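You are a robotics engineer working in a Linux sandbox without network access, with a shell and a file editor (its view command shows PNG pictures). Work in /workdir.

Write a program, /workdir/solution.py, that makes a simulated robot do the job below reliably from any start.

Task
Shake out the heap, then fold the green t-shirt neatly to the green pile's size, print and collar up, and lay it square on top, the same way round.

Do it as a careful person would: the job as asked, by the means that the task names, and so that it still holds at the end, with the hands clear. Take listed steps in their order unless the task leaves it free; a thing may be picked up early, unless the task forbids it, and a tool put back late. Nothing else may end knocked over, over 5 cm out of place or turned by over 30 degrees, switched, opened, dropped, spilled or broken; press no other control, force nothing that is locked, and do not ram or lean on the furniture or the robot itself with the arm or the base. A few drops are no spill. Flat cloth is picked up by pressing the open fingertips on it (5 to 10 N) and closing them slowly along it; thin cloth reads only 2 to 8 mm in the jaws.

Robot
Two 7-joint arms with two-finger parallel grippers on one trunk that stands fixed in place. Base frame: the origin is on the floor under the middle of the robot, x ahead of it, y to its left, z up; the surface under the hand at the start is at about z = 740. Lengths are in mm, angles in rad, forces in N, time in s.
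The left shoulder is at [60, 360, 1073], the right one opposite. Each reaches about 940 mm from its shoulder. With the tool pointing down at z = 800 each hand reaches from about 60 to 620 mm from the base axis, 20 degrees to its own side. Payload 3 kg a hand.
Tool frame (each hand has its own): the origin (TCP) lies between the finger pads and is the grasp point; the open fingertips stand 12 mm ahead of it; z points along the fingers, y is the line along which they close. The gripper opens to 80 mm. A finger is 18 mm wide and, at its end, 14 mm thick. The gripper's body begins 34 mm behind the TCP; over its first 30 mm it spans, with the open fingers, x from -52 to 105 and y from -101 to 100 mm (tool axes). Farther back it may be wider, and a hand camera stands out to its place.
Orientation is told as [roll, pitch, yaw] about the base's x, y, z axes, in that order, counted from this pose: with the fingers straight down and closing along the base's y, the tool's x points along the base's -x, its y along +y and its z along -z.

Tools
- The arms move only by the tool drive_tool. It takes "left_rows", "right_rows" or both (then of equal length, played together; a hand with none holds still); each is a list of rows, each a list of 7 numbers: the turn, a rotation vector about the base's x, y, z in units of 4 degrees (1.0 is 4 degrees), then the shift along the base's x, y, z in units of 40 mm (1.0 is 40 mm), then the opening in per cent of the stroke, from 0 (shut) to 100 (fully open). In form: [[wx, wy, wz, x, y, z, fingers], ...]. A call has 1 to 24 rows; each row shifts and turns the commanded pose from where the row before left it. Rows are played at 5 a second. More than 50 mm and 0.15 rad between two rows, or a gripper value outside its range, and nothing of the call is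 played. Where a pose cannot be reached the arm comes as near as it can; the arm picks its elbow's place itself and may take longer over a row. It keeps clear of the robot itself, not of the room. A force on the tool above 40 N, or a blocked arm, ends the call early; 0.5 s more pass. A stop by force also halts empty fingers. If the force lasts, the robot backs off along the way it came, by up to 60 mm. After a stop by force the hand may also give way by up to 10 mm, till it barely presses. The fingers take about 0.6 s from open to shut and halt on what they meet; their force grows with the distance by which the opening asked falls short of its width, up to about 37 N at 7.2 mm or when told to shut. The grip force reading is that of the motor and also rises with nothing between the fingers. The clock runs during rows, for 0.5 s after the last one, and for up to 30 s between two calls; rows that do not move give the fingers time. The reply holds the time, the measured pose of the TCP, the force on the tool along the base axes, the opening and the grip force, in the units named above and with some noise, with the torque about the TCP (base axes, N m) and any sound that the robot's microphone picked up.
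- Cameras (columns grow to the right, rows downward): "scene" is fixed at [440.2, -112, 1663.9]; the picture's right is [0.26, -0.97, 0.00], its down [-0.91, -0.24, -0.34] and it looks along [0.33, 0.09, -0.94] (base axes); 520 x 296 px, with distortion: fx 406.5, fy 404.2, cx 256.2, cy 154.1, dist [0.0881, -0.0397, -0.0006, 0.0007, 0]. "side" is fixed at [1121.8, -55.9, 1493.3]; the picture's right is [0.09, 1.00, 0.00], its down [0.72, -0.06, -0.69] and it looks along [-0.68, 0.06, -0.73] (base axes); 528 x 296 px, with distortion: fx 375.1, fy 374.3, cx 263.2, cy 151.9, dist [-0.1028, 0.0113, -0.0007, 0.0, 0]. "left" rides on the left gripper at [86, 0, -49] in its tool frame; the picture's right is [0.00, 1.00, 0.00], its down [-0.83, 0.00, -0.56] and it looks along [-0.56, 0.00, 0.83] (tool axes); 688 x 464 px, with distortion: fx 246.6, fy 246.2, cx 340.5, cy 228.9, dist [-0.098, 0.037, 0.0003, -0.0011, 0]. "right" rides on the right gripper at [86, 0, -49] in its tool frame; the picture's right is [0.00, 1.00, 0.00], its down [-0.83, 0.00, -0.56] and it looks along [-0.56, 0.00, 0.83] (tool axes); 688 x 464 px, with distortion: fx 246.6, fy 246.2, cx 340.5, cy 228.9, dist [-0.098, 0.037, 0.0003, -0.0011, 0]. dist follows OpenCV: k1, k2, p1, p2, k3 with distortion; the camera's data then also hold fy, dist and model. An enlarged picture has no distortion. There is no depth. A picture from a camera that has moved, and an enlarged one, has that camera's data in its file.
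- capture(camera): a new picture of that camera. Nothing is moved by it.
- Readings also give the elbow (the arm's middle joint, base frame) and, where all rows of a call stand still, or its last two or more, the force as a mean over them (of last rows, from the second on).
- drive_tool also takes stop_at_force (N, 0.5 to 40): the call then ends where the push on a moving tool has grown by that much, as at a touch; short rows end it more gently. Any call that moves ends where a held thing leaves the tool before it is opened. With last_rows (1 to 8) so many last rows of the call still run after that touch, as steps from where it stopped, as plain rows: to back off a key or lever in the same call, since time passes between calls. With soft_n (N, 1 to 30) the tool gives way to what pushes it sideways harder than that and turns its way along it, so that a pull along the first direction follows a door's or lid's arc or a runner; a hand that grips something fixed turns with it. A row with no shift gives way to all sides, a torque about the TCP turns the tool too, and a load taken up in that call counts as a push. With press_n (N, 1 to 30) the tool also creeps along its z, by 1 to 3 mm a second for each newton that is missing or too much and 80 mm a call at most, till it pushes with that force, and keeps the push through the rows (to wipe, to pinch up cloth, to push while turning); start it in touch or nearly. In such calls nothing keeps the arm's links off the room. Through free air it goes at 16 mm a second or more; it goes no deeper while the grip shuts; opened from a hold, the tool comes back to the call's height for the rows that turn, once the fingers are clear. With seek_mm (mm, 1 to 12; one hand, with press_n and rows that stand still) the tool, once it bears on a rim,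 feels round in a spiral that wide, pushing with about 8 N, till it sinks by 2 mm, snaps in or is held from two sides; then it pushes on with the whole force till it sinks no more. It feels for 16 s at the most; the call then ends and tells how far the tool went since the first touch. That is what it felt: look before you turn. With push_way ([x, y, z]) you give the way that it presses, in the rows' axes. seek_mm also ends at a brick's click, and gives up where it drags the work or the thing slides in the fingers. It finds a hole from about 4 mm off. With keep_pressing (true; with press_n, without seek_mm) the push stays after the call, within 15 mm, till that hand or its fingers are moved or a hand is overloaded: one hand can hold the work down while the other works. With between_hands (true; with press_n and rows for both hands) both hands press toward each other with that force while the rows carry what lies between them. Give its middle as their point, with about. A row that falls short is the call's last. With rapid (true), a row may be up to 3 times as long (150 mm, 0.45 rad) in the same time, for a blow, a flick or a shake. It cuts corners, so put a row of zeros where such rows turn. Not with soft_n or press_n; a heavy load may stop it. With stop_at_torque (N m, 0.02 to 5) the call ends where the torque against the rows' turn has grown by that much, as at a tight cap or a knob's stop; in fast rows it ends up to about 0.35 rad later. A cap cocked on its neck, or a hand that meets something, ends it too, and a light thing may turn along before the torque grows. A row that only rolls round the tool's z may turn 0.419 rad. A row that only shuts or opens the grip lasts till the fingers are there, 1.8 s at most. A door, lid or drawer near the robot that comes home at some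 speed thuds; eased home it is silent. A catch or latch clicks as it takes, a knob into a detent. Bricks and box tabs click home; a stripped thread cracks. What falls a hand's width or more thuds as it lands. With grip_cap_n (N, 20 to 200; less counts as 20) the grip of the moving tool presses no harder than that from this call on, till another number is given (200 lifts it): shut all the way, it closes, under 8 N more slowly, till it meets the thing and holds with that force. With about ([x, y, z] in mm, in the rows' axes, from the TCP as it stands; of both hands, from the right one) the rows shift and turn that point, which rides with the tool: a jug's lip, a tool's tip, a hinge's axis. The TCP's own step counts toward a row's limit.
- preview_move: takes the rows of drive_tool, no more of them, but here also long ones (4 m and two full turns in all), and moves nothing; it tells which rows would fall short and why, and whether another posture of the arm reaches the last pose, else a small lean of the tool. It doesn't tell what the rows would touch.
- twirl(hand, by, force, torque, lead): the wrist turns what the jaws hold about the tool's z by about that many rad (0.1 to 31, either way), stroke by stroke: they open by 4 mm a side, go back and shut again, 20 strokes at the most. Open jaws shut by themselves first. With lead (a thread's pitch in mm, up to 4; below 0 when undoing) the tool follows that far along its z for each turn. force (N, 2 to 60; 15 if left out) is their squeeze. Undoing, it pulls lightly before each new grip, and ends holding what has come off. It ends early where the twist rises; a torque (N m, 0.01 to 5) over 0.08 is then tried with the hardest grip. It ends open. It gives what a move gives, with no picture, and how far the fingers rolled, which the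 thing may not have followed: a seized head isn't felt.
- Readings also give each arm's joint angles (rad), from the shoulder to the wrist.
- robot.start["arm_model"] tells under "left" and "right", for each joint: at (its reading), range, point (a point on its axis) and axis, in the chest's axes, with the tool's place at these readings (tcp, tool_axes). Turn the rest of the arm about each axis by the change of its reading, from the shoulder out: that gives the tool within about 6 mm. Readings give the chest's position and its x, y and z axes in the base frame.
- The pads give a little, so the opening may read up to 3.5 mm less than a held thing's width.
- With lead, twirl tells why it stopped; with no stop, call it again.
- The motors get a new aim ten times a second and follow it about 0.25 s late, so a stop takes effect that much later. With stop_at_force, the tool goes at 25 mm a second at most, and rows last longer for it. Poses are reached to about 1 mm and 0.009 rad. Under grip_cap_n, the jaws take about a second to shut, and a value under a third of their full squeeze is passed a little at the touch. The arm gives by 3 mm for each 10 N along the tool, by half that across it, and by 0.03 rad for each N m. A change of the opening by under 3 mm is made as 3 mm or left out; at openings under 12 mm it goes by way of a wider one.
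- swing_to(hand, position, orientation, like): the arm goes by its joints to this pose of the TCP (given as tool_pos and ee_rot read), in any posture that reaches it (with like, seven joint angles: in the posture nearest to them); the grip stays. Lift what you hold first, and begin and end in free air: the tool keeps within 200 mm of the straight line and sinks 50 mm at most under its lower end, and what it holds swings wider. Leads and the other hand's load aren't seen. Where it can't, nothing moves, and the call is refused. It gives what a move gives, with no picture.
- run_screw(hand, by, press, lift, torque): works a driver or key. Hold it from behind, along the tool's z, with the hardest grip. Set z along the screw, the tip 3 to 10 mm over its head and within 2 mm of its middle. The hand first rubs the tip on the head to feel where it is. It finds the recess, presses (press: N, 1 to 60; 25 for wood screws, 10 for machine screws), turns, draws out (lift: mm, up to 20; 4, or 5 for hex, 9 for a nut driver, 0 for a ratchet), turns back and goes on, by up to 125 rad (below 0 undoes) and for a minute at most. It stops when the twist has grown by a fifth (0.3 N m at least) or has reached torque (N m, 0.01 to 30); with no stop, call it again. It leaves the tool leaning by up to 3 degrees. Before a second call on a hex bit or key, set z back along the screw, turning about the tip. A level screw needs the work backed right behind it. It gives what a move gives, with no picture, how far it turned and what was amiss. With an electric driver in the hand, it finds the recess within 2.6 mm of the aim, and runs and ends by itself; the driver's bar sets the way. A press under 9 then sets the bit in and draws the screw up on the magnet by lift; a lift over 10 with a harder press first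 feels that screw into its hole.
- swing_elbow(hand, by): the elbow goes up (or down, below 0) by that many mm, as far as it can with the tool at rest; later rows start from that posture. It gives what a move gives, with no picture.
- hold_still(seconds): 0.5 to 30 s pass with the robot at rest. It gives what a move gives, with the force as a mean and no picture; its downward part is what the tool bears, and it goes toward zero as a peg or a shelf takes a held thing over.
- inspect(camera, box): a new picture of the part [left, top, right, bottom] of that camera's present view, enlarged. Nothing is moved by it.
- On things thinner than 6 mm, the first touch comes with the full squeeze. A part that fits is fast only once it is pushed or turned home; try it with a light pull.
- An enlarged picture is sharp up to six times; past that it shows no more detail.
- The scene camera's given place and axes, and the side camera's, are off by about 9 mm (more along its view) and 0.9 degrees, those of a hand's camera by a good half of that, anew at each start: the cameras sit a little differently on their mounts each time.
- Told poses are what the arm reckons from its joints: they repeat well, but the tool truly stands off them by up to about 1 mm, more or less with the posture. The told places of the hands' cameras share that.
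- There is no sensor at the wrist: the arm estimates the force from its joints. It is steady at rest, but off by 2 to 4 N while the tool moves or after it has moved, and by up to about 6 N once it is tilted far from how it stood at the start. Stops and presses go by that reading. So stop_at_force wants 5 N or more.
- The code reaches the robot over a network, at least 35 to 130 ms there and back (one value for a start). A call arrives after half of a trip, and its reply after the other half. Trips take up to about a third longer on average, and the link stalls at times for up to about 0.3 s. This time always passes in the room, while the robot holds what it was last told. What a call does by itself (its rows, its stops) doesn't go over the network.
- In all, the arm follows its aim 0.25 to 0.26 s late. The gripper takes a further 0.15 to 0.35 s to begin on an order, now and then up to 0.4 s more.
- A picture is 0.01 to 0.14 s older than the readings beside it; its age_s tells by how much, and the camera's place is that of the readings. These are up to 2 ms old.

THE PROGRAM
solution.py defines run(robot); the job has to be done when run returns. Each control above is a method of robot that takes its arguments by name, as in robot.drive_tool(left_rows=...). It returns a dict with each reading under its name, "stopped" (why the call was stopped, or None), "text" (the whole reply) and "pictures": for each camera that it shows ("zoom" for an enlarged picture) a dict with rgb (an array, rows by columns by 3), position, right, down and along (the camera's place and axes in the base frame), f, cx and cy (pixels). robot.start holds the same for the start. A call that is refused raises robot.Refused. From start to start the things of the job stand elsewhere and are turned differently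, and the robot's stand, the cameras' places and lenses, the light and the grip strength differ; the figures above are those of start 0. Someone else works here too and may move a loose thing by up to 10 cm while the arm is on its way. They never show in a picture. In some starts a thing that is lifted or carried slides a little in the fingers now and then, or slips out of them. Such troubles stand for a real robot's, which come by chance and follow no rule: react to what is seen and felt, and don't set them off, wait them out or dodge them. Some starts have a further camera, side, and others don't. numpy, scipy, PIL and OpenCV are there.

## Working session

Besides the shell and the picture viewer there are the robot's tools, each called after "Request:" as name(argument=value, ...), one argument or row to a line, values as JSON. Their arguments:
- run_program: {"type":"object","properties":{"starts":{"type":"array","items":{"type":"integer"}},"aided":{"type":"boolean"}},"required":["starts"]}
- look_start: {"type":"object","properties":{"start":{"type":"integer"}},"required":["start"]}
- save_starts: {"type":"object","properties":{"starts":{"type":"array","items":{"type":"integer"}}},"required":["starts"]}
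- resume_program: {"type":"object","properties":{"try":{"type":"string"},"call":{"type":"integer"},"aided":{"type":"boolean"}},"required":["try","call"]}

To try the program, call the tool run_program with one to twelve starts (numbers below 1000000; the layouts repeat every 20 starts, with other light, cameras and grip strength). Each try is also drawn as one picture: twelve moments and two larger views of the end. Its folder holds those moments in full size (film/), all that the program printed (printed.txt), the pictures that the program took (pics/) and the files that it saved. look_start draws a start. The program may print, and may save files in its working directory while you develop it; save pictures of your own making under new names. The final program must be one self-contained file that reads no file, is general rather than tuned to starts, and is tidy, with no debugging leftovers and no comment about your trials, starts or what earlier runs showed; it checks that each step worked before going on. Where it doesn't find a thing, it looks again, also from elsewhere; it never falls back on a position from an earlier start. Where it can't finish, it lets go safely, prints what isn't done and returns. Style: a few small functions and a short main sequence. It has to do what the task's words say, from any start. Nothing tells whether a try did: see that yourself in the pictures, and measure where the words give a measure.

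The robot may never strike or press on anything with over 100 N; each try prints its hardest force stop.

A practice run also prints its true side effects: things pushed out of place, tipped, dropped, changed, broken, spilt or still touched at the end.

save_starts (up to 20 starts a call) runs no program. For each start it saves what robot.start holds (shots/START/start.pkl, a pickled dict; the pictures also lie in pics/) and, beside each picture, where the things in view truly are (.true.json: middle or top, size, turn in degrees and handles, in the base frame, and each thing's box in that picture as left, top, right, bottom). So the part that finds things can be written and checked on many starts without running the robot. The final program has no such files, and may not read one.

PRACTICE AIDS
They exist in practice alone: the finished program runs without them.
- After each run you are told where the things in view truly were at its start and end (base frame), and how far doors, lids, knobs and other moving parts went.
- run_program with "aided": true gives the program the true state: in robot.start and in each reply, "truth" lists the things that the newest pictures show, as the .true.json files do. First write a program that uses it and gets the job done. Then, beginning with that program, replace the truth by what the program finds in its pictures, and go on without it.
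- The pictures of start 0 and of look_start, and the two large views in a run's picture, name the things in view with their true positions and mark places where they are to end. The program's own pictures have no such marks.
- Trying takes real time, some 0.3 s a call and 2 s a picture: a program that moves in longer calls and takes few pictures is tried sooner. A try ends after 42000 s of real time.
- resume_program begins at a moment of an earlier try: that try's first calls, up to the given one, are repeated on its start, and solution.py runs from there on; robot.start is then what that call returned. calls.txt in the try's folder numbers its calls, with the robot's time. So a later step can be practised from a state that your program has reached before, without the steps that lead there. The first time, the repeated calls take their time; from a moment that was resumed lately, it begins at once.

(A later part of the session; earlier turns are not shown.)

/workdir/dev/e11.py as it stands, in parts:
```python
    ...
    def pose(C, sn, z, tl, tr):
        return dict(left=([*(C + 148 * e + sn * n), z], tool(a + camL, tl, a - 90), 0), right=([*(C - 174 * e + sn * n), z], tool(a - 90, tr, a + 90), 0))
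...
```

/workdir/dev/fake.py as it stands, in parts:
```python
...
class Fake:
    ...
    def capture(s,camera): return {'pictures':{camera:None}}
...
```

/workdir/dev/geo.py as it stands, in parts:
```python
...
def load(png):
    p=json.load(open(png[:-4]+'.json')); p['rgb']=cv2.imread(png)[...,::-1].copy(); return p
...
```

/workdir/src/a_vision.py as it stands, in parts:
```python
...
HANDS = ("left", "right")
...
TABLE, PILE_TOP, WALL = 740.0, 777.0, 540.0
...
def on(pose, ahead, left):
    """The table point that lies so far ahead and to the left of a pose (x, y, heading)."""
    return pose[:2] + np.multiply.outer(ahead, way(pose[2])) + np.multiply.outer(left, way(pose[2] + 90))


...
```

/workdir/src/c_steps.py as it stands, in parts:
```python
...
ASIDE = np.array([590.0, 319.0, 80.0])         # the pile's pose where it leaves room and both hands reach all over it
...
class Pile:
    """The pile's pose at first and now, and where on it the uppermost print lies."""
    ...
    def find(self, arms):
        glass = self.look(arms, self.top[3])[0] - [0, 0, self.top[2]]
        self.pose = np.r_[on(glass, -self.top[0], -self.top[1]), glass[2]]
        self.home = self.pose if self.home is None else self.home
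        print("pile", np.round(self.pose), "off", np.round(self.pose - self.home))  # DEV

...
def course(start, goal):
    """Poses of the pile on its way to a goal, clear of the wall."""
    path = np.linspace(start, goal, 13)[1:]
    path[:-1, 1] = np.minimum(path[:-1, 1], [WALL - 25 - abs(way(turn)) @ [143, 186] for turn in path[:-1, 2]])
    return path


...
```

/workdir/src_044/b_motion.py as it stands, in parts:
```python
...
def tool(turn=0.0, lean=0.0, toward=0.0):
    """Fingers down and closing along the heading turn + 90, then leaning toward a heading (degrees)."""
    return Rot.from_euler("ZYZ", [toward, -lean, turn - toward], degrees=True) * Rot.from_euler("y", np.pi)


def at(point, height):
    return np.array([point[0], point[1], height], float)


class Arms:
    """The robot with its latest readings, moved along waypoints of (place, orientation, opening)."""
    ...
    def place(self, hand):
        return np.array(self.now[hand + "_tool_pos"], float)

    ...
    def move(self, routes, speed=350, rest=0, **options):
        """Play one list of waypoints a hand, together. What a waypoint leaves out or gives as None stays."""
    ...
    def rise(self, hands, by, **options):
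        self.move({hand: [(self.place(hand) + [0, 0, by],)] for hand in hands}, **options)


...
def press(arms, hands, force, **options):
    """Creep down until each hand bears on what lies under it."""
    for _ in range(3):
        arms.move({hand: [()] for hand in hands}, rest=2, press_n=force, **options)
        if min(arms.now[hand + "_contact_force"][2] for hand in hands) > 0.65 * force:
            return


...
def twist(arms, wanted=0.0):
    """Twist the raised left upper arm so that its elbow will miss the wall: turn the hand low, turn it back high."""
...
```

View /workdir/dev/v.png

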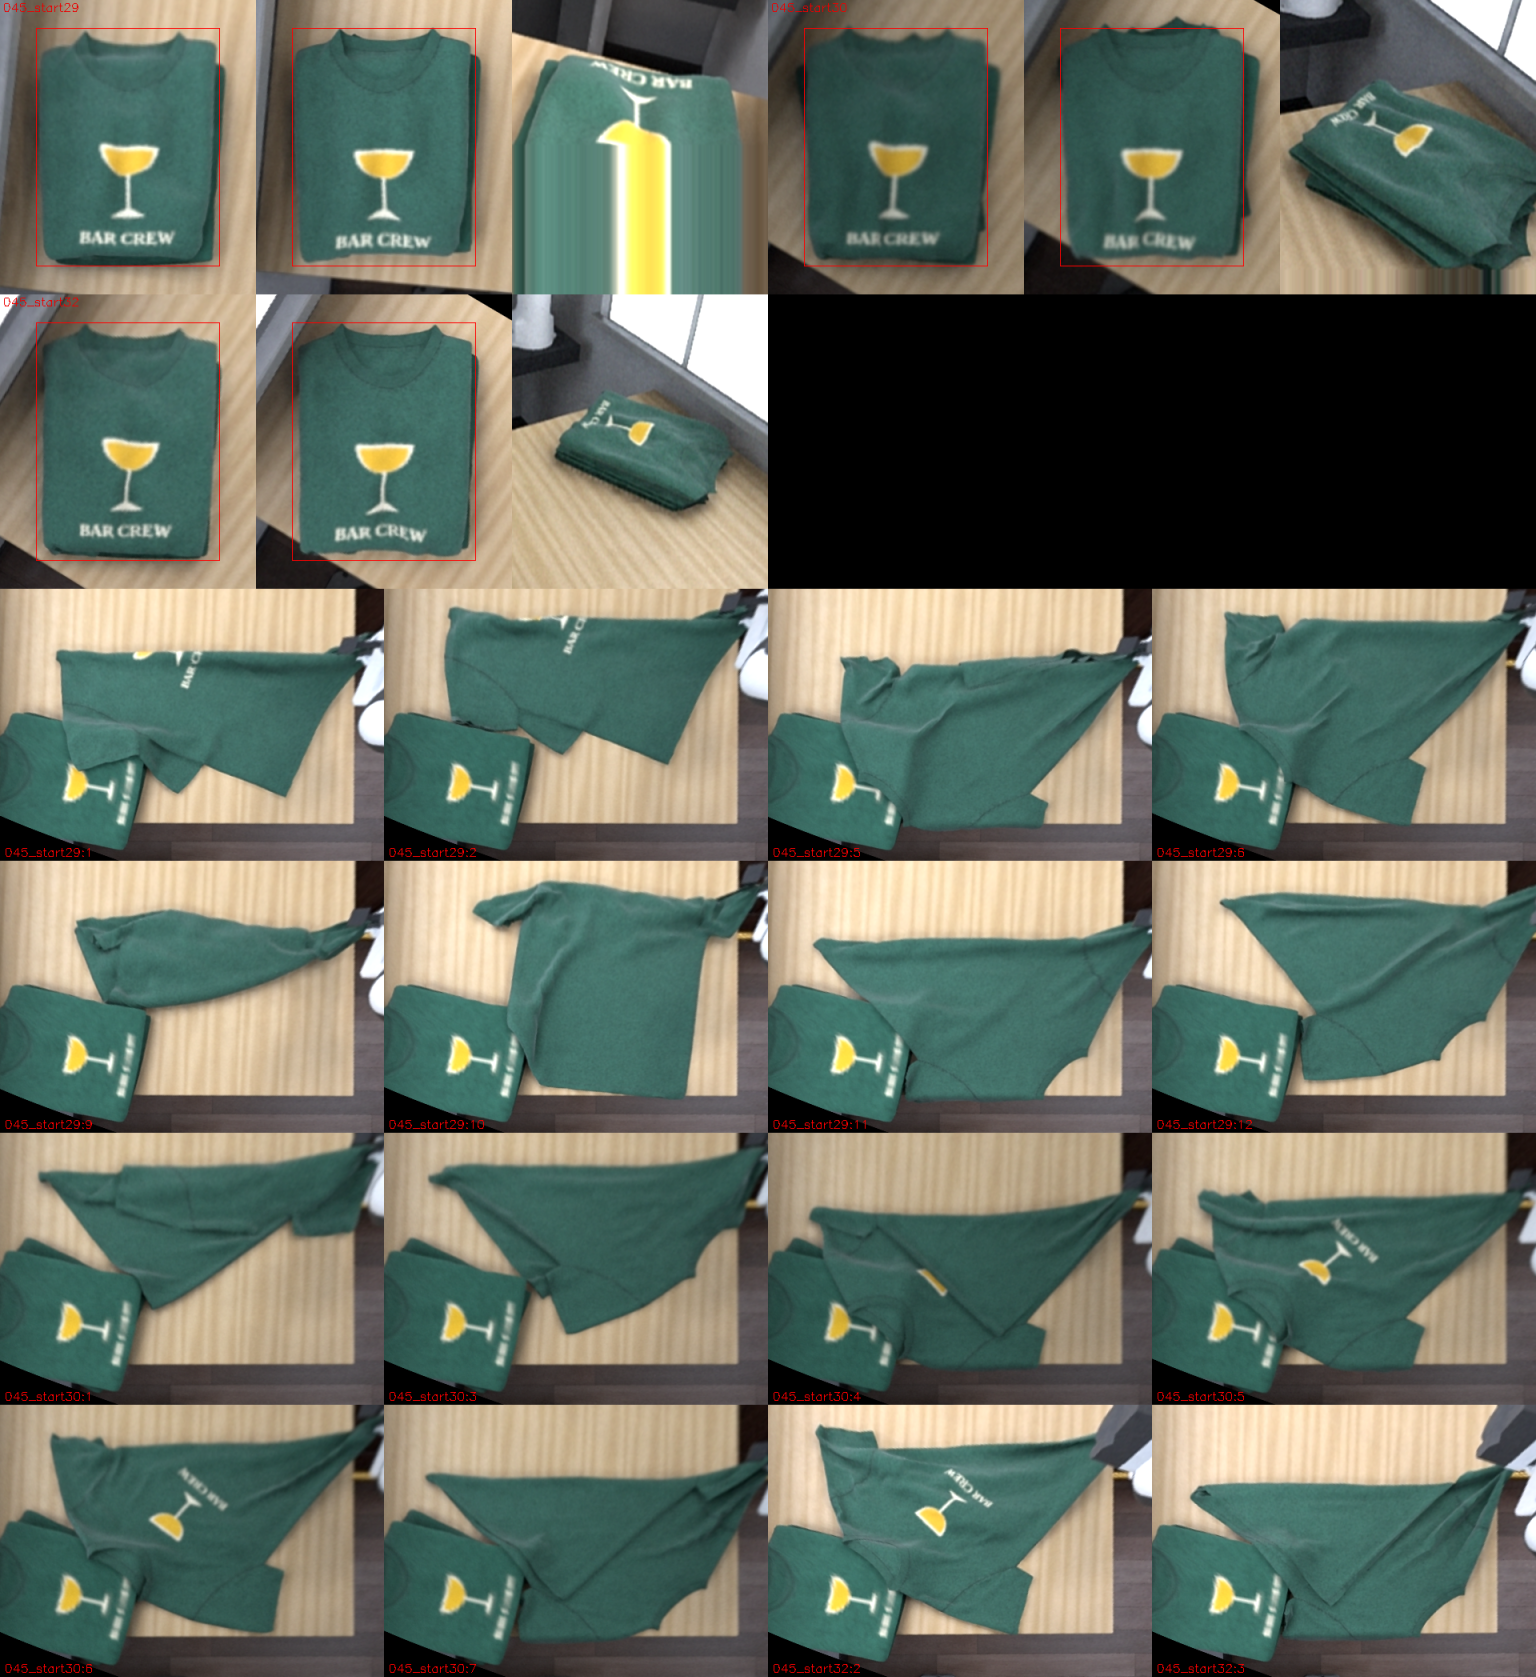

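```bash
cd /workdir; ls runs/045_start30 | head; ls runs/045_start30/pics | head -30; grep -n "pile\|slid\|turned\|pushed" runs/045_start30/printed.txt | head -60; echo; grep -n "pile\|slid\|turned\|pushed" runs/044_start10/printed.txt | head -60; cat dev/hooks.py; cat dev/z.py dev/s.py
```

```text
calls.txt
film
film.png
pics
printed.txt
solution.py
000_left.json
000_left.png
000_right.json
000_right.png
000_scene.json
000_scene.png
000_side.json
000_side.png
002_left.json
002_left.png
004_left.json
004_left.png
018_left.json
018_left.png
021_left.json
021_left.png
024_right.json
024_right.png
027_right.json
027_right.png
029_left.json
029_left.png
030_side.json
030_side.png
042_left.json
042_left.png
044_left.json
044_left.png
045_side.json
045_side.png
1:pile [745. 264.  10.] off [0. 0. 0.]
2:slid t=19.9 w 0.0 0.0 el 298
3:pile [591. 321.  79.] off [-153.   57.   69.]
41:pile [592. 321.  79.] off [-153.   57.   69.]
61:pile [592. 322.  78.] off [-153.   58.   67.]
78:pile [592. 321.  78.] off [-152.   58.   67.]
101:pile [592. 321.  77.] off [-153.   58.   67.]
112:fold: the t-shirt does not lie neatly on the pile
113:Not done: the t-shirt does not lie neatly folded on the pile.
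114:pile [592. 322.  78.] off [-152.   58.   67.]
117:turned t=812.3 w 0.0 0.0 el 308
118:pile [698. 308.  52.] off [-47.  45.  41.]
120:turned t=838.3 w 0.0 0.0 el 297
121:pile [701. 293.  38.] off [-43.  29.  28.]
123:turned t=864.2 w 0.0 0.0 el 285
124:pile [697. 279.  32.] off [-48.  16.  22.]
126:pushed t=884.1 w 79.9 79.9 el 293
127:pile [728. 284.  28.] off [-17.  21.  17.]

1:pile [744. 265.  10.] off [0. 0. 0.]
2:slid t=22.1 w 0.0 0.0 el 298
3:pile [592. 322.  77.] off [-152.   58.   67.]
22:pile [592. 322.  77.] off [-153.   58.   67.]
33:pile [592. 322.  77.] off [-153.   58.   67.]
39:pile [592. 322.  77.] off [-153.   57.   67.]
74:pile [591. 322.  79.] off [-154.   58.   69.]
107:Not done: the t-shirt does not lie neatly folded on the pile.
110:pile [595. 336.  78.] off [-149.   71.   68.]
112:turned t=692.8 w 0.0 0.0 el 317
113:pile [681. 290.  47.] off [-63.  25.  37.]
115:turned t=719.5 w 0.0 0.0 el 302
116:pile [680. 237.  26.] off [-65. -28.  15.]
117:pushed t=735.4 w 80.0 80.0 el 306
118:pile [747. 247.  15.] off [  2. -18.   5.]


# ---- dev hooks
import time, os, re
T0 = time.time()
def start_no(): return int(re.search(r"start(\d+)", os.getcwd()).group(1))
_move = Arms.move
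def _checked(self, routes, speed=350, rest=0, **options):
    _move(self, routes, speed, rest, **options)
    for h, r in routes.items():
        ps = [w[0] for w in r if len(w) and w[0] is not None]
        if ps and "press_n" not in options and np.linalg.norm(self.place(h) - ps[-1]) > 10:
            print("  MISS", h, np.round(self.place(h) - ps[-1]), np.round(ps[-1]))
Arms.move = _checked
def note(arms, tag, *cams):
    for c in cams:
        try: arms.now.update(arms.robot.capture(camera=c))
        except Exception as e: pass
    n = arms.now
    print(tag, "t=%.1f" % n["time"], "w", n["left_width"], n["right_width"], "el", round(n["left_elbow"][1]), flush=True)
    if cams and tag[:3] in ("han", "fol", "fla") and any(t["name"] == "green t-shirt" for t in n.get("truth", [])):
        for t in n.get("truth", []):
            if t["name"] == "green t-shirt":
                print("   T", *[np.array(c, int) for c in t["own_corners"]], "neck", np.array(t["neck"], int), "open", t["lies_open"], "top", t["top_z"], "mid", np.array(t["centre"], int))
_run = run
def run(robot):
    _run(robot)
    print(" " * 2200)
# zoomed rectified crops: z.py run:cam:idx:z:x:y ...  (centre x,y; 520 mm square, 1 mm/px)
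import sys
from t4 import *
ims=[]
for a in sys.argv[1:]:
    a=a.split(':'); p=last(a[0],a[1],int(a[2]))
    if len(a)>3:
        z,x,y=map(float,a[3:6]); g=np.stack(np.mgrid[x+240:x-240:-1,y+240:y-240:-1],-1)
        im=np.uint8(np.clip(1.25*sample(p,p['rgb'],np.dstack([g,np.full(g.shape[:2],z)])),0,255)).copy()
        if len(a)>6:
            q=on(np.array([x,y,float(a[6])]),np.array([186,186,-186,-186]),np.array([143,-143,-143,143]))
            cv2.polylines(im,[np.int32(np.c_[y+240-q[:,1],x+240-q[:,0]])],True,(255,0,0),1)
    else:
        im=np.zeros((480,480,3),np.uint8); r=cv2.resize(p['rgb'],(480,int(480*p['rgb'].shape[0]/p['rgb'].shape[1]))); im[:len(r)]=r
    cv2.putText(im,':'.join(a[:3]),(5,474),0,0.45,(255,0,0),1); ims.append(im)
sheet(ims,min(4,len(ims)))
import sys
from t4 import *
# s.py run:cam:idx[:z] ...  rectified with outline; z omitted = raw
ims=[]
for a in sys.argv[1:]:
    a=a.split(':'); p=last(a[0],a[1],int(a[2]))
    if len(a)>3:
        z=float(a[3] or 743); im=np.uint8(sample(p,p['rgb'],np.dstack([GRID,np.full(GRID.shape[:2],z)])))[::-1,::-1].copy()
        for x in range(400,1150,100): r=409-int((x-330)/2); im[r,::6]=(255,0,0); cv2.putText(im,str(x),(0,r),0,0.35,(255,255,0),1)
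        for y in range(-500,550,100): c=559-int((y+560)/2); im[::6,c]=(255,0,0); cv2.putText(im,str(y),(c,10),0,0.35,(255,255,0),1)
    else:
        im=np.zeros((410,560,3),np.uint8); r=cv2.resize(p['rgb'],(560,int(560*p['rgb'].shape[0]/p['rgb'].shape[1]))); im[:len(r)]=r
    cv2.putText(im,':'.join(a),(100,404),0,0.45,(255,0,0),1); ims.append(im)
sheet(ims,2 if len(ims) in (2,4) else min(3,len(ims)))
```

```bash
cd /workdir/dev; cat t4.py | head -40; python z.py 045_start30:left:0:777:742:262 045_start30:left:1:777:742:262 045_start30:left:2:777:590:320 045_start30:left:3:777:590:320 044_start10:left:0:777:742:262 044_start10:left:1:777:742:262 044_start10:left:2:777:590:320 044_start10:left:3:777:590:320; ls ../runs | grep -E "^04[0-5]"
```

```text
import sys; sys.path[:0]=['/workdir/src','/workdir/dev']
exec(open('/workdir/src/a_vision.py').read())
from geo import load
import glob
def paint(p,z,polys=(),pts=()):
    rgb=np.uint8(sample(p,p['rgb'],np.dstack([GRID,np.full(GRID.shape[:2],z)]))).copy()
    c,ink,y=from_above(p,z)
    rgb[c^ndimage.binary_erosion(c)]=(0,0,255); rgb[y^ndimage.binary_erosion(y)]=(255,0,255)
    for pose,o in polys:
        q=(on(pose,*np.array(o,float).T)-ORIGIN)/CELL
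        cv2.polylines(rgb,[np.int32(np.rint(q[:,::-1]))],False,(255,0,0),1)
    for q in pts: cv2.circle(rgb,tuple(np.int32((np.array(q[:2])-ORIGIN)/CELL)[::-1].tolist()),3,(255,255,0),1)
    return rgb[::-1,::-1]
def sheet(ims,n=3):
    while len(ims)%n: ims.append(np.zeros_like(ims[0]))
    cv2.imwrite('/workdir/dev/v.png',np.vstack([np.hstack(ims[i:i+n]) for i in range(0,len(ims),n)])[...,::-1])
def last(run,cam,k=-1):
    return load(sorted(glob.glob(f'/workdir/runs/{run}/pics/*_{cam}.png'))[k])
if __name__=='__main__':
    ims=[]
    for r in ('018_start2','018_start11'):
        p=last(r,'right'); c,ink,y=from_above(p,TABLE+3)
        for O in (SHOULDERS,[(-40,-150)]+SHOULDERS[1:-1]+[(-40,150)]):
            pose,q=match(c,O,range(180,280,4)); print(r,np.round(pose),q); ims.append(paint(p,TABLE+3,[(pose,O)]))
    sheet(ims,2)
040_start13
041_start13
042_start13
043_start0
043_start3
043_start6
043_start7
044_start10
044_start12
044_start8
044_start9
045_start28
045_start29
045_start30
045_start32
```

View /workdir/dev/v.png

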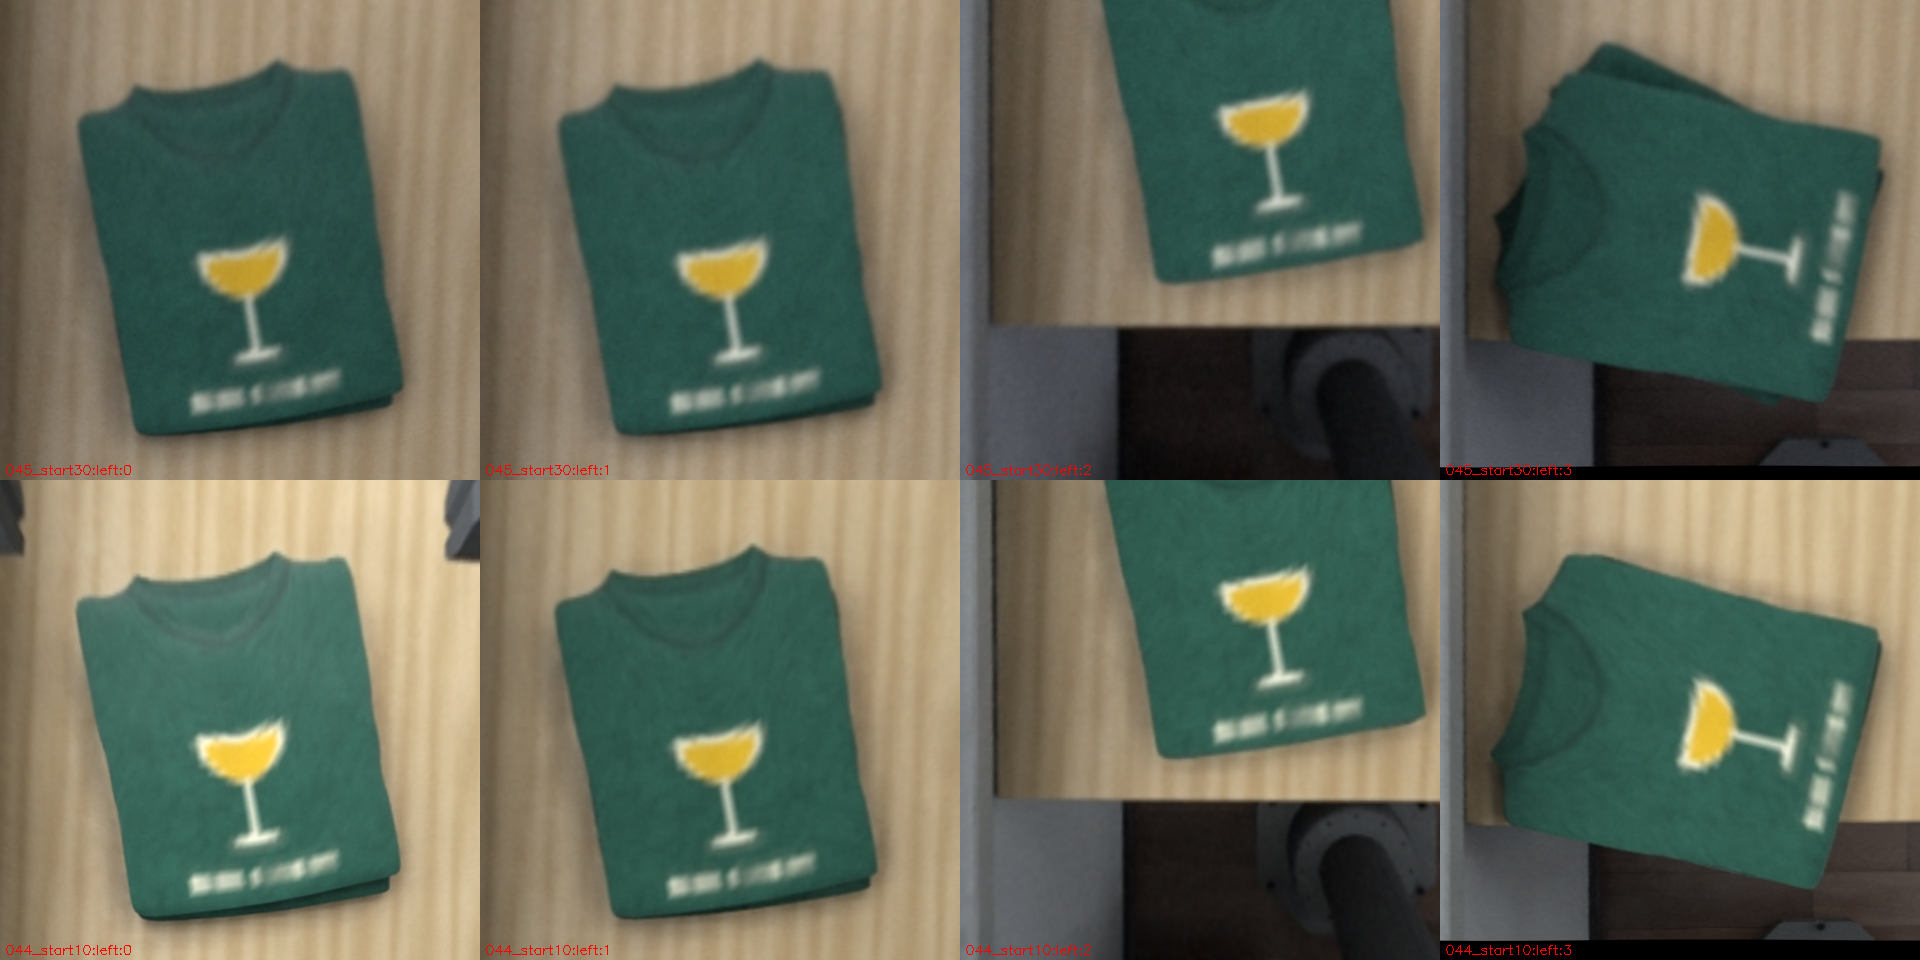

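```bash
cd /workdir; diff <(sed -n '/^def slide_pile/,/^def set_pile_aside/p;/^def press/,/^def pinch/p' runs/044_start10/solution.py) <(sed -n '/^def slide_pile/,/^def set_pile_aside/p;/^def press/,/^def pinch/p' runs/045_start30/solution.py); head -22 runs/045_start30/calls.txt | cut -c1-260; echo; head -22 runs/044_start10/calls.txt | cut -c1-260; cd dev; a=""; for r in 043_start0 043_start3 043_start6 043_start7 044_start10 044_start12 044_start8 044_start9 045_start28 045_start29 045_start30 045_start32; do a="$a $r:left:3:777:590:320"; done; python z.py $a
```

```text
1 1.2 s drive_tool
2 1.2 s capture
3 3.8 s drive_tool
4 3.9 s capture
5 6.3 s drive_tool
6 8.9 s drive_tool
7 10.3 s drive_tool
8 11.4 s drive_tool
9 12.6 s drive_tool
10 13.8 s drive_tool
11 15.0 s drive_tool
12 19.9 s drive_tool
13 21.0 s drive_tool
14 23.2 s drive_tool
15 23.2 s capture
16 25.8 s drive_tool
17 25.9 s capture
18 28.3 s drive_tool
19 30.2 s drive_tool
20 30.3 s capture
21 32.8 s drive_tool
22 32.9 s capture

1 1.6 s drive_tool
2 1.7 s capture
3 4.4 s drive_tool
4 4.5 s capture
5 7.0 s drive_tool
6 10.3 s drive_tool
7 12.3 s drive_tool
8 13.6 s drive_tool
9 14.8 s drive_tool
10 16.0 s drive_tool
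11 17.3 s drive_tool
12 22.1 s drive_tool
13 23.2 s drive_tool
14 25.6 s drive_tool
15 25.8 s capture
16 28.4 s drive_tool
17 28.5 s capture
18 31.3 s drive_tool
19 32.6 s drive_tool
20 32.8 s capture
21 35.5 s drive_tool
22 35.7 s capture
```

View /workdir/dev/v.png

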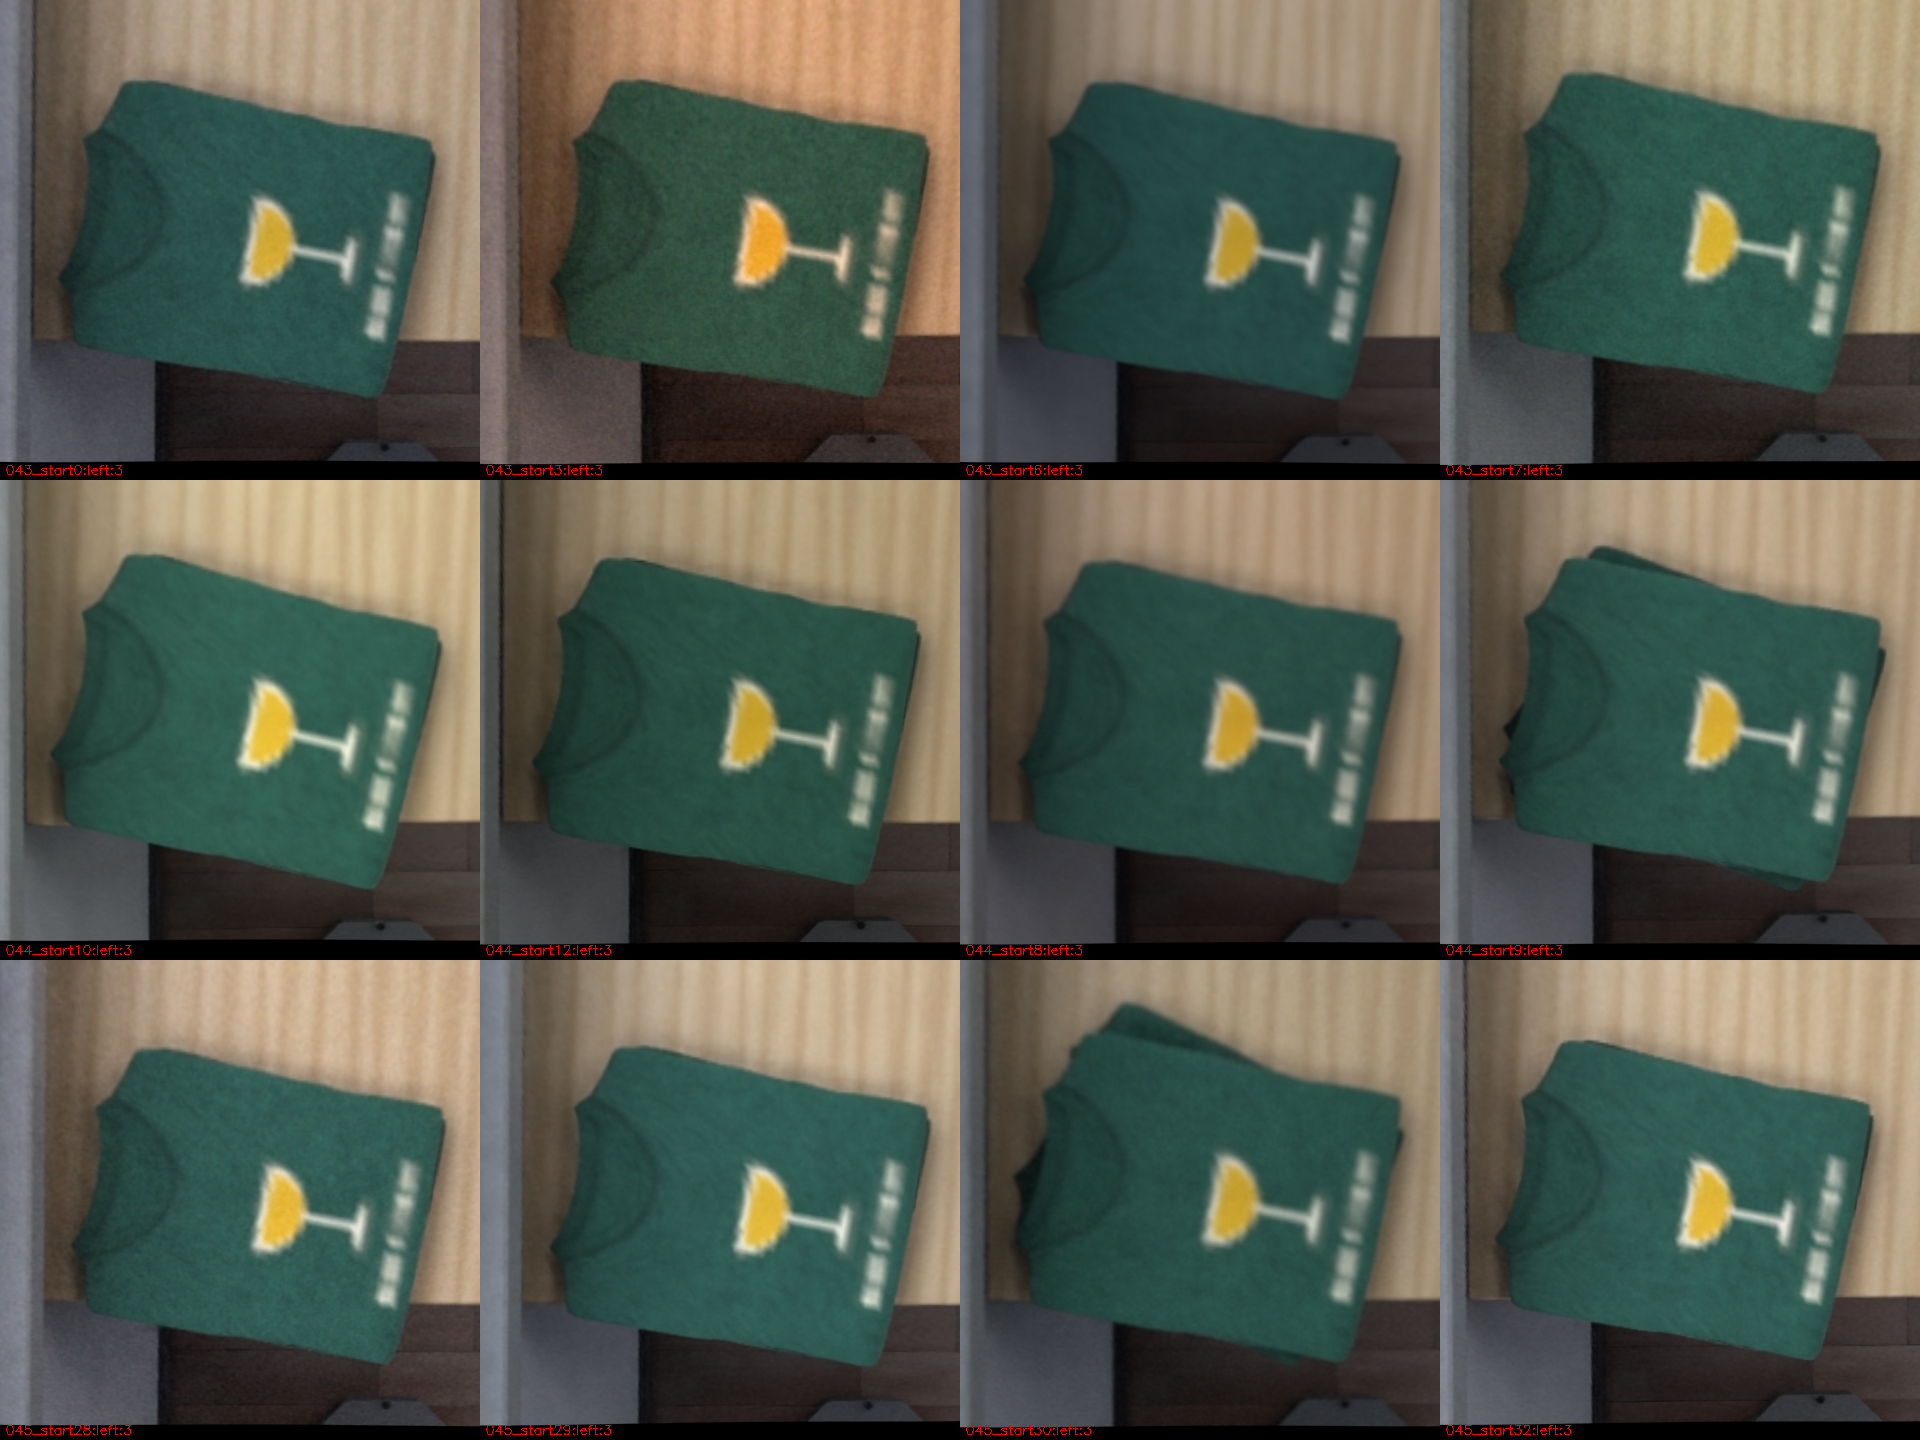

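```bash
cd /workdir; ls shots | head -30; python - <<'E'
import json,glob
f=sorted(glob.glob('/workdir/shots/10/pics/*.true.json'))
print(f)
t=json.load(open(f[0]))
for x in (t if isinstance(t,list) else t.get('things',t)):
    print(x)
E
cat dev/f2.py; cat dev/lg.sh
```

```text
0
1
10
11
12
13
14
15
16
17
18
19
2
3
4
5
6
7
8
9
['/workdir/shots/10/pics/000_left.true.json', '/workdir/shots/10/pics/000_right.true.json', '/workdir/shots/10/pics/000_scene.true.json', '/workdir/shots/10/pics/000_side.true.json']
{'name': 'green t-shirt', 'centre': [698.0, -233.0, 784.0], 'corners': [[788.0, -304.0, 743.0], [764.0, -88.0, 747.0], [590.0, -161.0, 750.0], [635.0, -308.0, 802.0]], 'top_z': 884.0, 'own_corners': [[792.0, -225.0, 743.0], [688.0, -251.0, 742.0], [779.0, -108.0, 752.0], [767.0, -292.0, 741.0]], 'lies_open': 0.12, 'neck': [589.0, -201.0, 744.0], 'box': [-37, 162, 146, 314]}
{'name': 'folded green t-shirt', 'centre': [742.0, 262.0, 769.0], 'size': [286.0, 372.0, 20.0], 'yaw': -80.0, 'tilt': 0, 'foot_top_z': [760.0, 779.0], 'box': [210, 137, 425, 326]}
{'name': 'folded green t-shirt', 'centre': [747.0, 264.0, 749.0], 'size': [286.0, 372.0, 20.0], 'yaw': -83.0, 'tilt': 0, 'foot_top_z': [736.0, 762.0], 'box': [213, 133, 422, 171]}
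GOES = 3
_note, _check, fired = note, check_fold, []
def note(arms, tag, *cams):
    _note(arms, tag, *cams)
    fault = {29: ("shaken", ["right"]), 30: ("shaken", ["left"]), 32: ("shaken", HANDS)}.get(start_no())
    if fault and tag == fault[0] and not fired:
        fired.append(1); print("FAULT")
        arms.move({h: [(None, None, 30)] for h in fault[1]}); check_hold(arms, HANDS)
def check_fold(arms, pile):
    _check(arms, pile)
    if start_no() == 28 and not fired:
        fired.append(1); raise Trouble("FAULT")
#!/bin/bash
# compact log
for r in "$@"; do echo "== $r"; grep -v '^twist\|^pile\|^slid\|^seams\|^shaken\|^turned\|^pushed\|^over\|^reverse\|^ends' /workdir/runs/$r/printed.txt | sed -E 's/ t=([0-9]+)\.[0-9] w ([0-9.]+) ([0-9.]+) el [0-9]+/ @\1 \2,\3/; s/ open .*//; s/ +/ /g; s/\[ /[/g' | awk '/^ T/{printf "%s",$0; next}{printf "\n%s",$0}' | cut -c1-170; echo; done
```

```bash
cd /workdir; cat > dev/e13.py <<'E'
GOES = 1
def bodies(arms, tag):
    arms.now.update(arms.robot.capture(camera="scene"))
    b = sorted([t for t in arms.now.get("truth", []) if t["name"].startswith("folded")], key=lambda t: -t["centre"][2])
    print(tag, "t=%.1f" % arms.now["time"], [(t["centre"], t["yaw"], t["tilt"]) for t in b], "F", np.round(arms.now["left_contact_force"]), np.round(arms.now["right_contact_force"]), "z", arms.place("left")[2], arms.place("right")[2], flush=True)
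def slide_test(arms, pile, goal, force=10, speed=100, chunks=6):
    def hands(poses, height):
        return {hand: [(at(on(pose, *spot), height), tool(pose[2] + turn, lean, 43), 0) for pose in poses]
                for hand, spot, turn, lean in (("left", (20, 45), -30, 10), ("right", (-145, -95), 0, 20))}
    twist(arms)
    arms.move(hands([pile.pose], PILE_TOP + 110))
    arms.move(hands([pile.pose], PILE_TOP + 25), speed=150)
    press(arms, HANDS, 6, push_way=[0, 0, -1])
    press(arms, HANDS, force, push_way=[0, 0, -1])
    bodies(arms, "pressed")
    for part in np.array_split(course(pile.pose, goal), chunks):
        height = np.mean([arms.place(hand)[2] for hand in HANDS])
        arms.move(hands(part, height), speed=speed, press_n=force, push_way=[0, 0, -1])
        bodies(arms, str(np.round(part[-1])))
    pile.pose = goal
    arms.rise(HANDS, 90)
    bodies(arms, "up")
def run(robot):
    arms, pile = Arms(robot), Pile()
    pile.find(arms)
    bodies(arms, "start")
    slide_test(arms, pile, ASIDE - [7, 2, -1])
E
bash dev/mk.sh src/a_vision.py src/b_motion.py src/c_steps.py dev/hooks.py dev/e13.py
```

```text
(no output)
```

Request:
run_program(
  starts=[30,9],
  aided=true,
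)

```text
start 30: the program ran to its end; ended at 25 s after 27 calls; force stops 0; side effects: staff pile was pushed out of place; picture: runs/046_start30/film.png
truly, at the start (base frame, mm): green t-shirt middle [698.0, -233.0, 784.0], its own corners (two of the hem, then the upper outer ends) [[792.0, -225.0, 743.0], [688.0, -251.0, 742.0], [779.0, -108.0, 752.0], [767.0, -292.0, 741.0]], the middle of its top edge [589.0, -201.0, 744.0], 12% lying open; folded green t-shirt middle [742.0, 262.0, 769.0], turned -80.0 degrees; folded green t-shirt middle [747.0, 264.0, 749.0], turned -83.0 degrees
truly, at the end (base frame, mm): green t-shirt middle [698.0, -233.0, 784.0], its own corners (two of the hem, then the upper outer ends) [[792.0, -225.0, 743.0], [688.0, -251.0, 742.0], [779.0, -108.0, 752.0], [767.0, -292.0, 741.0]], the middle of its top edge [589.0, -201.0, 744.0], 12% lying open; folded green t-shirt middle [594.0, 318.0, 769.0], turned -13.0 degrees; folded green t-shirt middle [598.0, 319.0, 749.0], turned -16.0 degrees
pile [745. 264.  10.] off [0. 0. 0.]
start t=6.3 [] F [ 0. -0.  0.] [-1.  0. -1.] z 1221.0 1219.9
pressed t=14.9 [([742.0, 262.0, 767.0], -80.0, 0), ([747.0, 264.0, 749.0], -83.0, 0)] F [-3.  0.  9.] [-2. -4.  9.] z 789.7 791.2
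[718. 272.  22.] t=16.4 [([726.0, 268.0, 767.0], -73.0, 0), ([730.0, 262.0, 749.0], -76.0, 0)] F [ 8. -1.  9.] [-4.  3. 10.] z 790.0 791.0
[691. 281.  34.] t=17.8 [([697.0, 279.0, 767.0], -59.0, 0), ([700.0, 265.0, 749.0], -62.0, 0)] F [ 5. -2.  9.] [-5.  6.  8.] z 789.7 789.9
[664. 282.  46.] t=19.3 [([671.0, 282.0, 767.0], -48.0, 0), ([673.0, 272.0, 749.0], -51.0, 0)] F [3. 1. 8.] [-4.  5. 10.] z 789.6 789.5
[637. 281.  57.] t=20.7 [([646.0, 282.0, 767.0], -37.0, 0), ([647.0, 275.0, 749.0], -40.0, 0)] F [5. 3. 8.] [-5.  1. 10.] z 789.1 790.3
[610. 290.  69.] t=22.2 [([619.0, 290.0, 767.0], -25.0, 0), ([619.0, 287.0, 749.0], -28.0, 0)] F [ 5. -2.  8.] [-9. -4. 12.] z 788.7 790.8
[583. 317.  81.] t=23.7 [([594.0, 318.0, 767.0], -13.0, 0), ([598.0, 319.0, 749.0], -16.0, 0)] F [ 4. -4. 12.] [-2. -3.  9.] z 788.6 791.4
up t=24.8 [([594.0, 318.0, 769.0], -13.0, 0), ([598.0, 319.0, 749.0], -16.0, 0)] F [0. 0. 0.] [-0.  0. -4.] z 873.1 874.1

start 9: the program ran to its end; ended at 28 s after 27 calls; force stops 0; side effects: staff pile was pushed out of place; picture: runs/046_start9/film.png
truly, at the start (base frame, mm): green t-shirt middle [682.0, -188.0, 784.0], its own corners (two of the hem, then the upper outer ends) [[588.0, -195.0, 743.0], [692.0, -169.0, 742.0], [601.0, -313.0, 752.0], [613.0, -128.0, 741.0]], the middle of its top edge [791.0, -219.0, 744.0], 12% lying open; folded green t-shirt middle [735.0, 323.0, 769.0], turned -97.0 degrees; folded green t-shirt middle [738.0, 312.0, 749.0], turned -100.0 degrees
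truly, at the end (base frame, mm): green t-shirt middle [682.0, -188.0, 784.0], its own corners (two of the hem, then the upper outer ends) [[588.0, -195.0, 743.0], [692.0, -169.0, 742.0], [601.0, -313.0, 752.0], [613.0, -128.0, 741.0]], the middle of its top edge [791.0, -219.0, 744.0], 12% lying open; folded green t-shirt middle [588.0, 316.0, 769.0], turned -10.0 degrees; folded green t-shirt middle [589.0, 334.0, 749.0], turned -26.0 degrees
pile [739. 324.  -6.] off [0. 0. 0.]
start t=6.5 [] F [ 2.  0. -0.] [ 0. -0.  0.] z 1219.2 1219.9
pressed t=16.2 [([735.0, 323.0, 767.0], -97.0, 0), ([738.0, 312.0, 749.0], -100.0, 0)] F [-3.  0. 10.] [-4. -2.  9.] z 789.7 791.5
[713. 323.   8.] t=17.9 [([715.0, 320.0, 767.0], -85.0, 0), ([737.0, 310.0, 749.0], -99.0, 0)] F [10. -1.  9.] [-0.  3. 10.] z 789.9 791.1
[687. 311.  23.] t=19.6 [([687.0, 312.0, 767.0], -68.0, 0), ([709.0, 322.0, 749.0], -84.0, 0)] F [2. 4. 8.] [0. 8. 6.] z 789.5 790.7
[661. 289.  37.] t=21.3 [([663.0, 286.0, 767.0], -55.0, 0), ([682.0, 287.0, 749.0], -71.0, 0)] F [7. 2. 7.] [-3.  4.  9.] z 789.6 789.4
[635. 280.  52.] t=22.9 [([638.0, 280.0, 767.0], -40.0, 0), ([652.0, 285.0, 749.0], -56.0, 0)] F [2. 2. 8.] [-1.  2. 13.] z 789.2 789.8
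[609. 287.  66.] t=24.6 [([614.0, 284.0, 767.0], -25.0, 0), ([622.0, 296.0, 749.0], -41.0, 0)] F [ 8. -3. 10.] [-2. -3. 10.] z 788.7 790.6
[583. 317.  81.] t=26.3 [([588.0, 317.0, 767.0], -10.0, 0), ([589.0, 334.0, 749.0], -26.0, 0)] F [ 5. -8.  9.] [-1. -3. 10.] z 788.8 791.5
up t=28.1 [([588.0, 316.0, 769.0], -10.0, 0), ([589.0, 334.0, 749.0], -26.0, 0)] F [ 1.  1. -1.] [-2. -1. -2.] z 873.2 875.4
```

```bash
cd /workdir; cat > dev/e14.py <<'E'
GOES = 1
def bodies(arms, tag):
    arms.now.update(arms.robot.capture(camera="scene"))
    b = sorted([t for t in arms.now.get("truth", []) if t["name"].startswith("folded")], key=lambda t: -t["centre"][2])
    if len(b) == 2:
        print(tag, "top", np.int32(b[0]["centre"]), b[0]["yaw"], "rel", np.int32(np.subtract(b[1]["centre"], b[0]["centre"])), b[1]["yaw"] - b[0]["yaw"], "F", np.int32(np.round(arms.now["left_contact_force"])), np.int32(np.round(arms.now["right_contact_force"])), flush=True)
def run(robot):
    arms, pile = Arms(robot), Pile()
    pile.find(arms)
    def hands(poses, height):
        return {hand: [(at(on(pose, *spot), height), tool(pose[2] + turn, lean, 43), 0) for pose in poses]
                for hand, spot, turn, lean in (("left", (20, 45), -30, 10), ("right", (-145, -95), 0, 20))}
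    twist(arms)
    arms.move(hands([pile.pose], PILE_TOP + 110))
    arms.move(hands([pile.pose], PILE_TOP + 25), speed=150)
    press(arms, HANDS, 6, push_way=[0, 0, -1])
    a = pile.pose
    for force in (20, 15, 10, 6, 3):
        press(arms, HANDS, force, push_way=[0, 0, -1])
        press(arms, HANDS, force, push_way=[0, 0, -1])
        bodies(arms, f"pressed {force}")
        for name, goal in (("out", a + [-30, 0, 14]), ("back", a), ("shift", a + [-30, 0, 0]), ("back", a)):
            height = np.mean([arms.place(hand)[2] for hand in HANDS])
            arms.move(hands([goal], height), speed=100, press_n=force, push_way=[0, 0, -1])
            bodies(arms, f" {name}")
    arms.rise(HANDS, 90)
E
bash dev/mk.sh src/a_vision.py src/b_motion.py src/c_steps.py dev/hooks.py dev/e14.py
```

```text
(no output)
```

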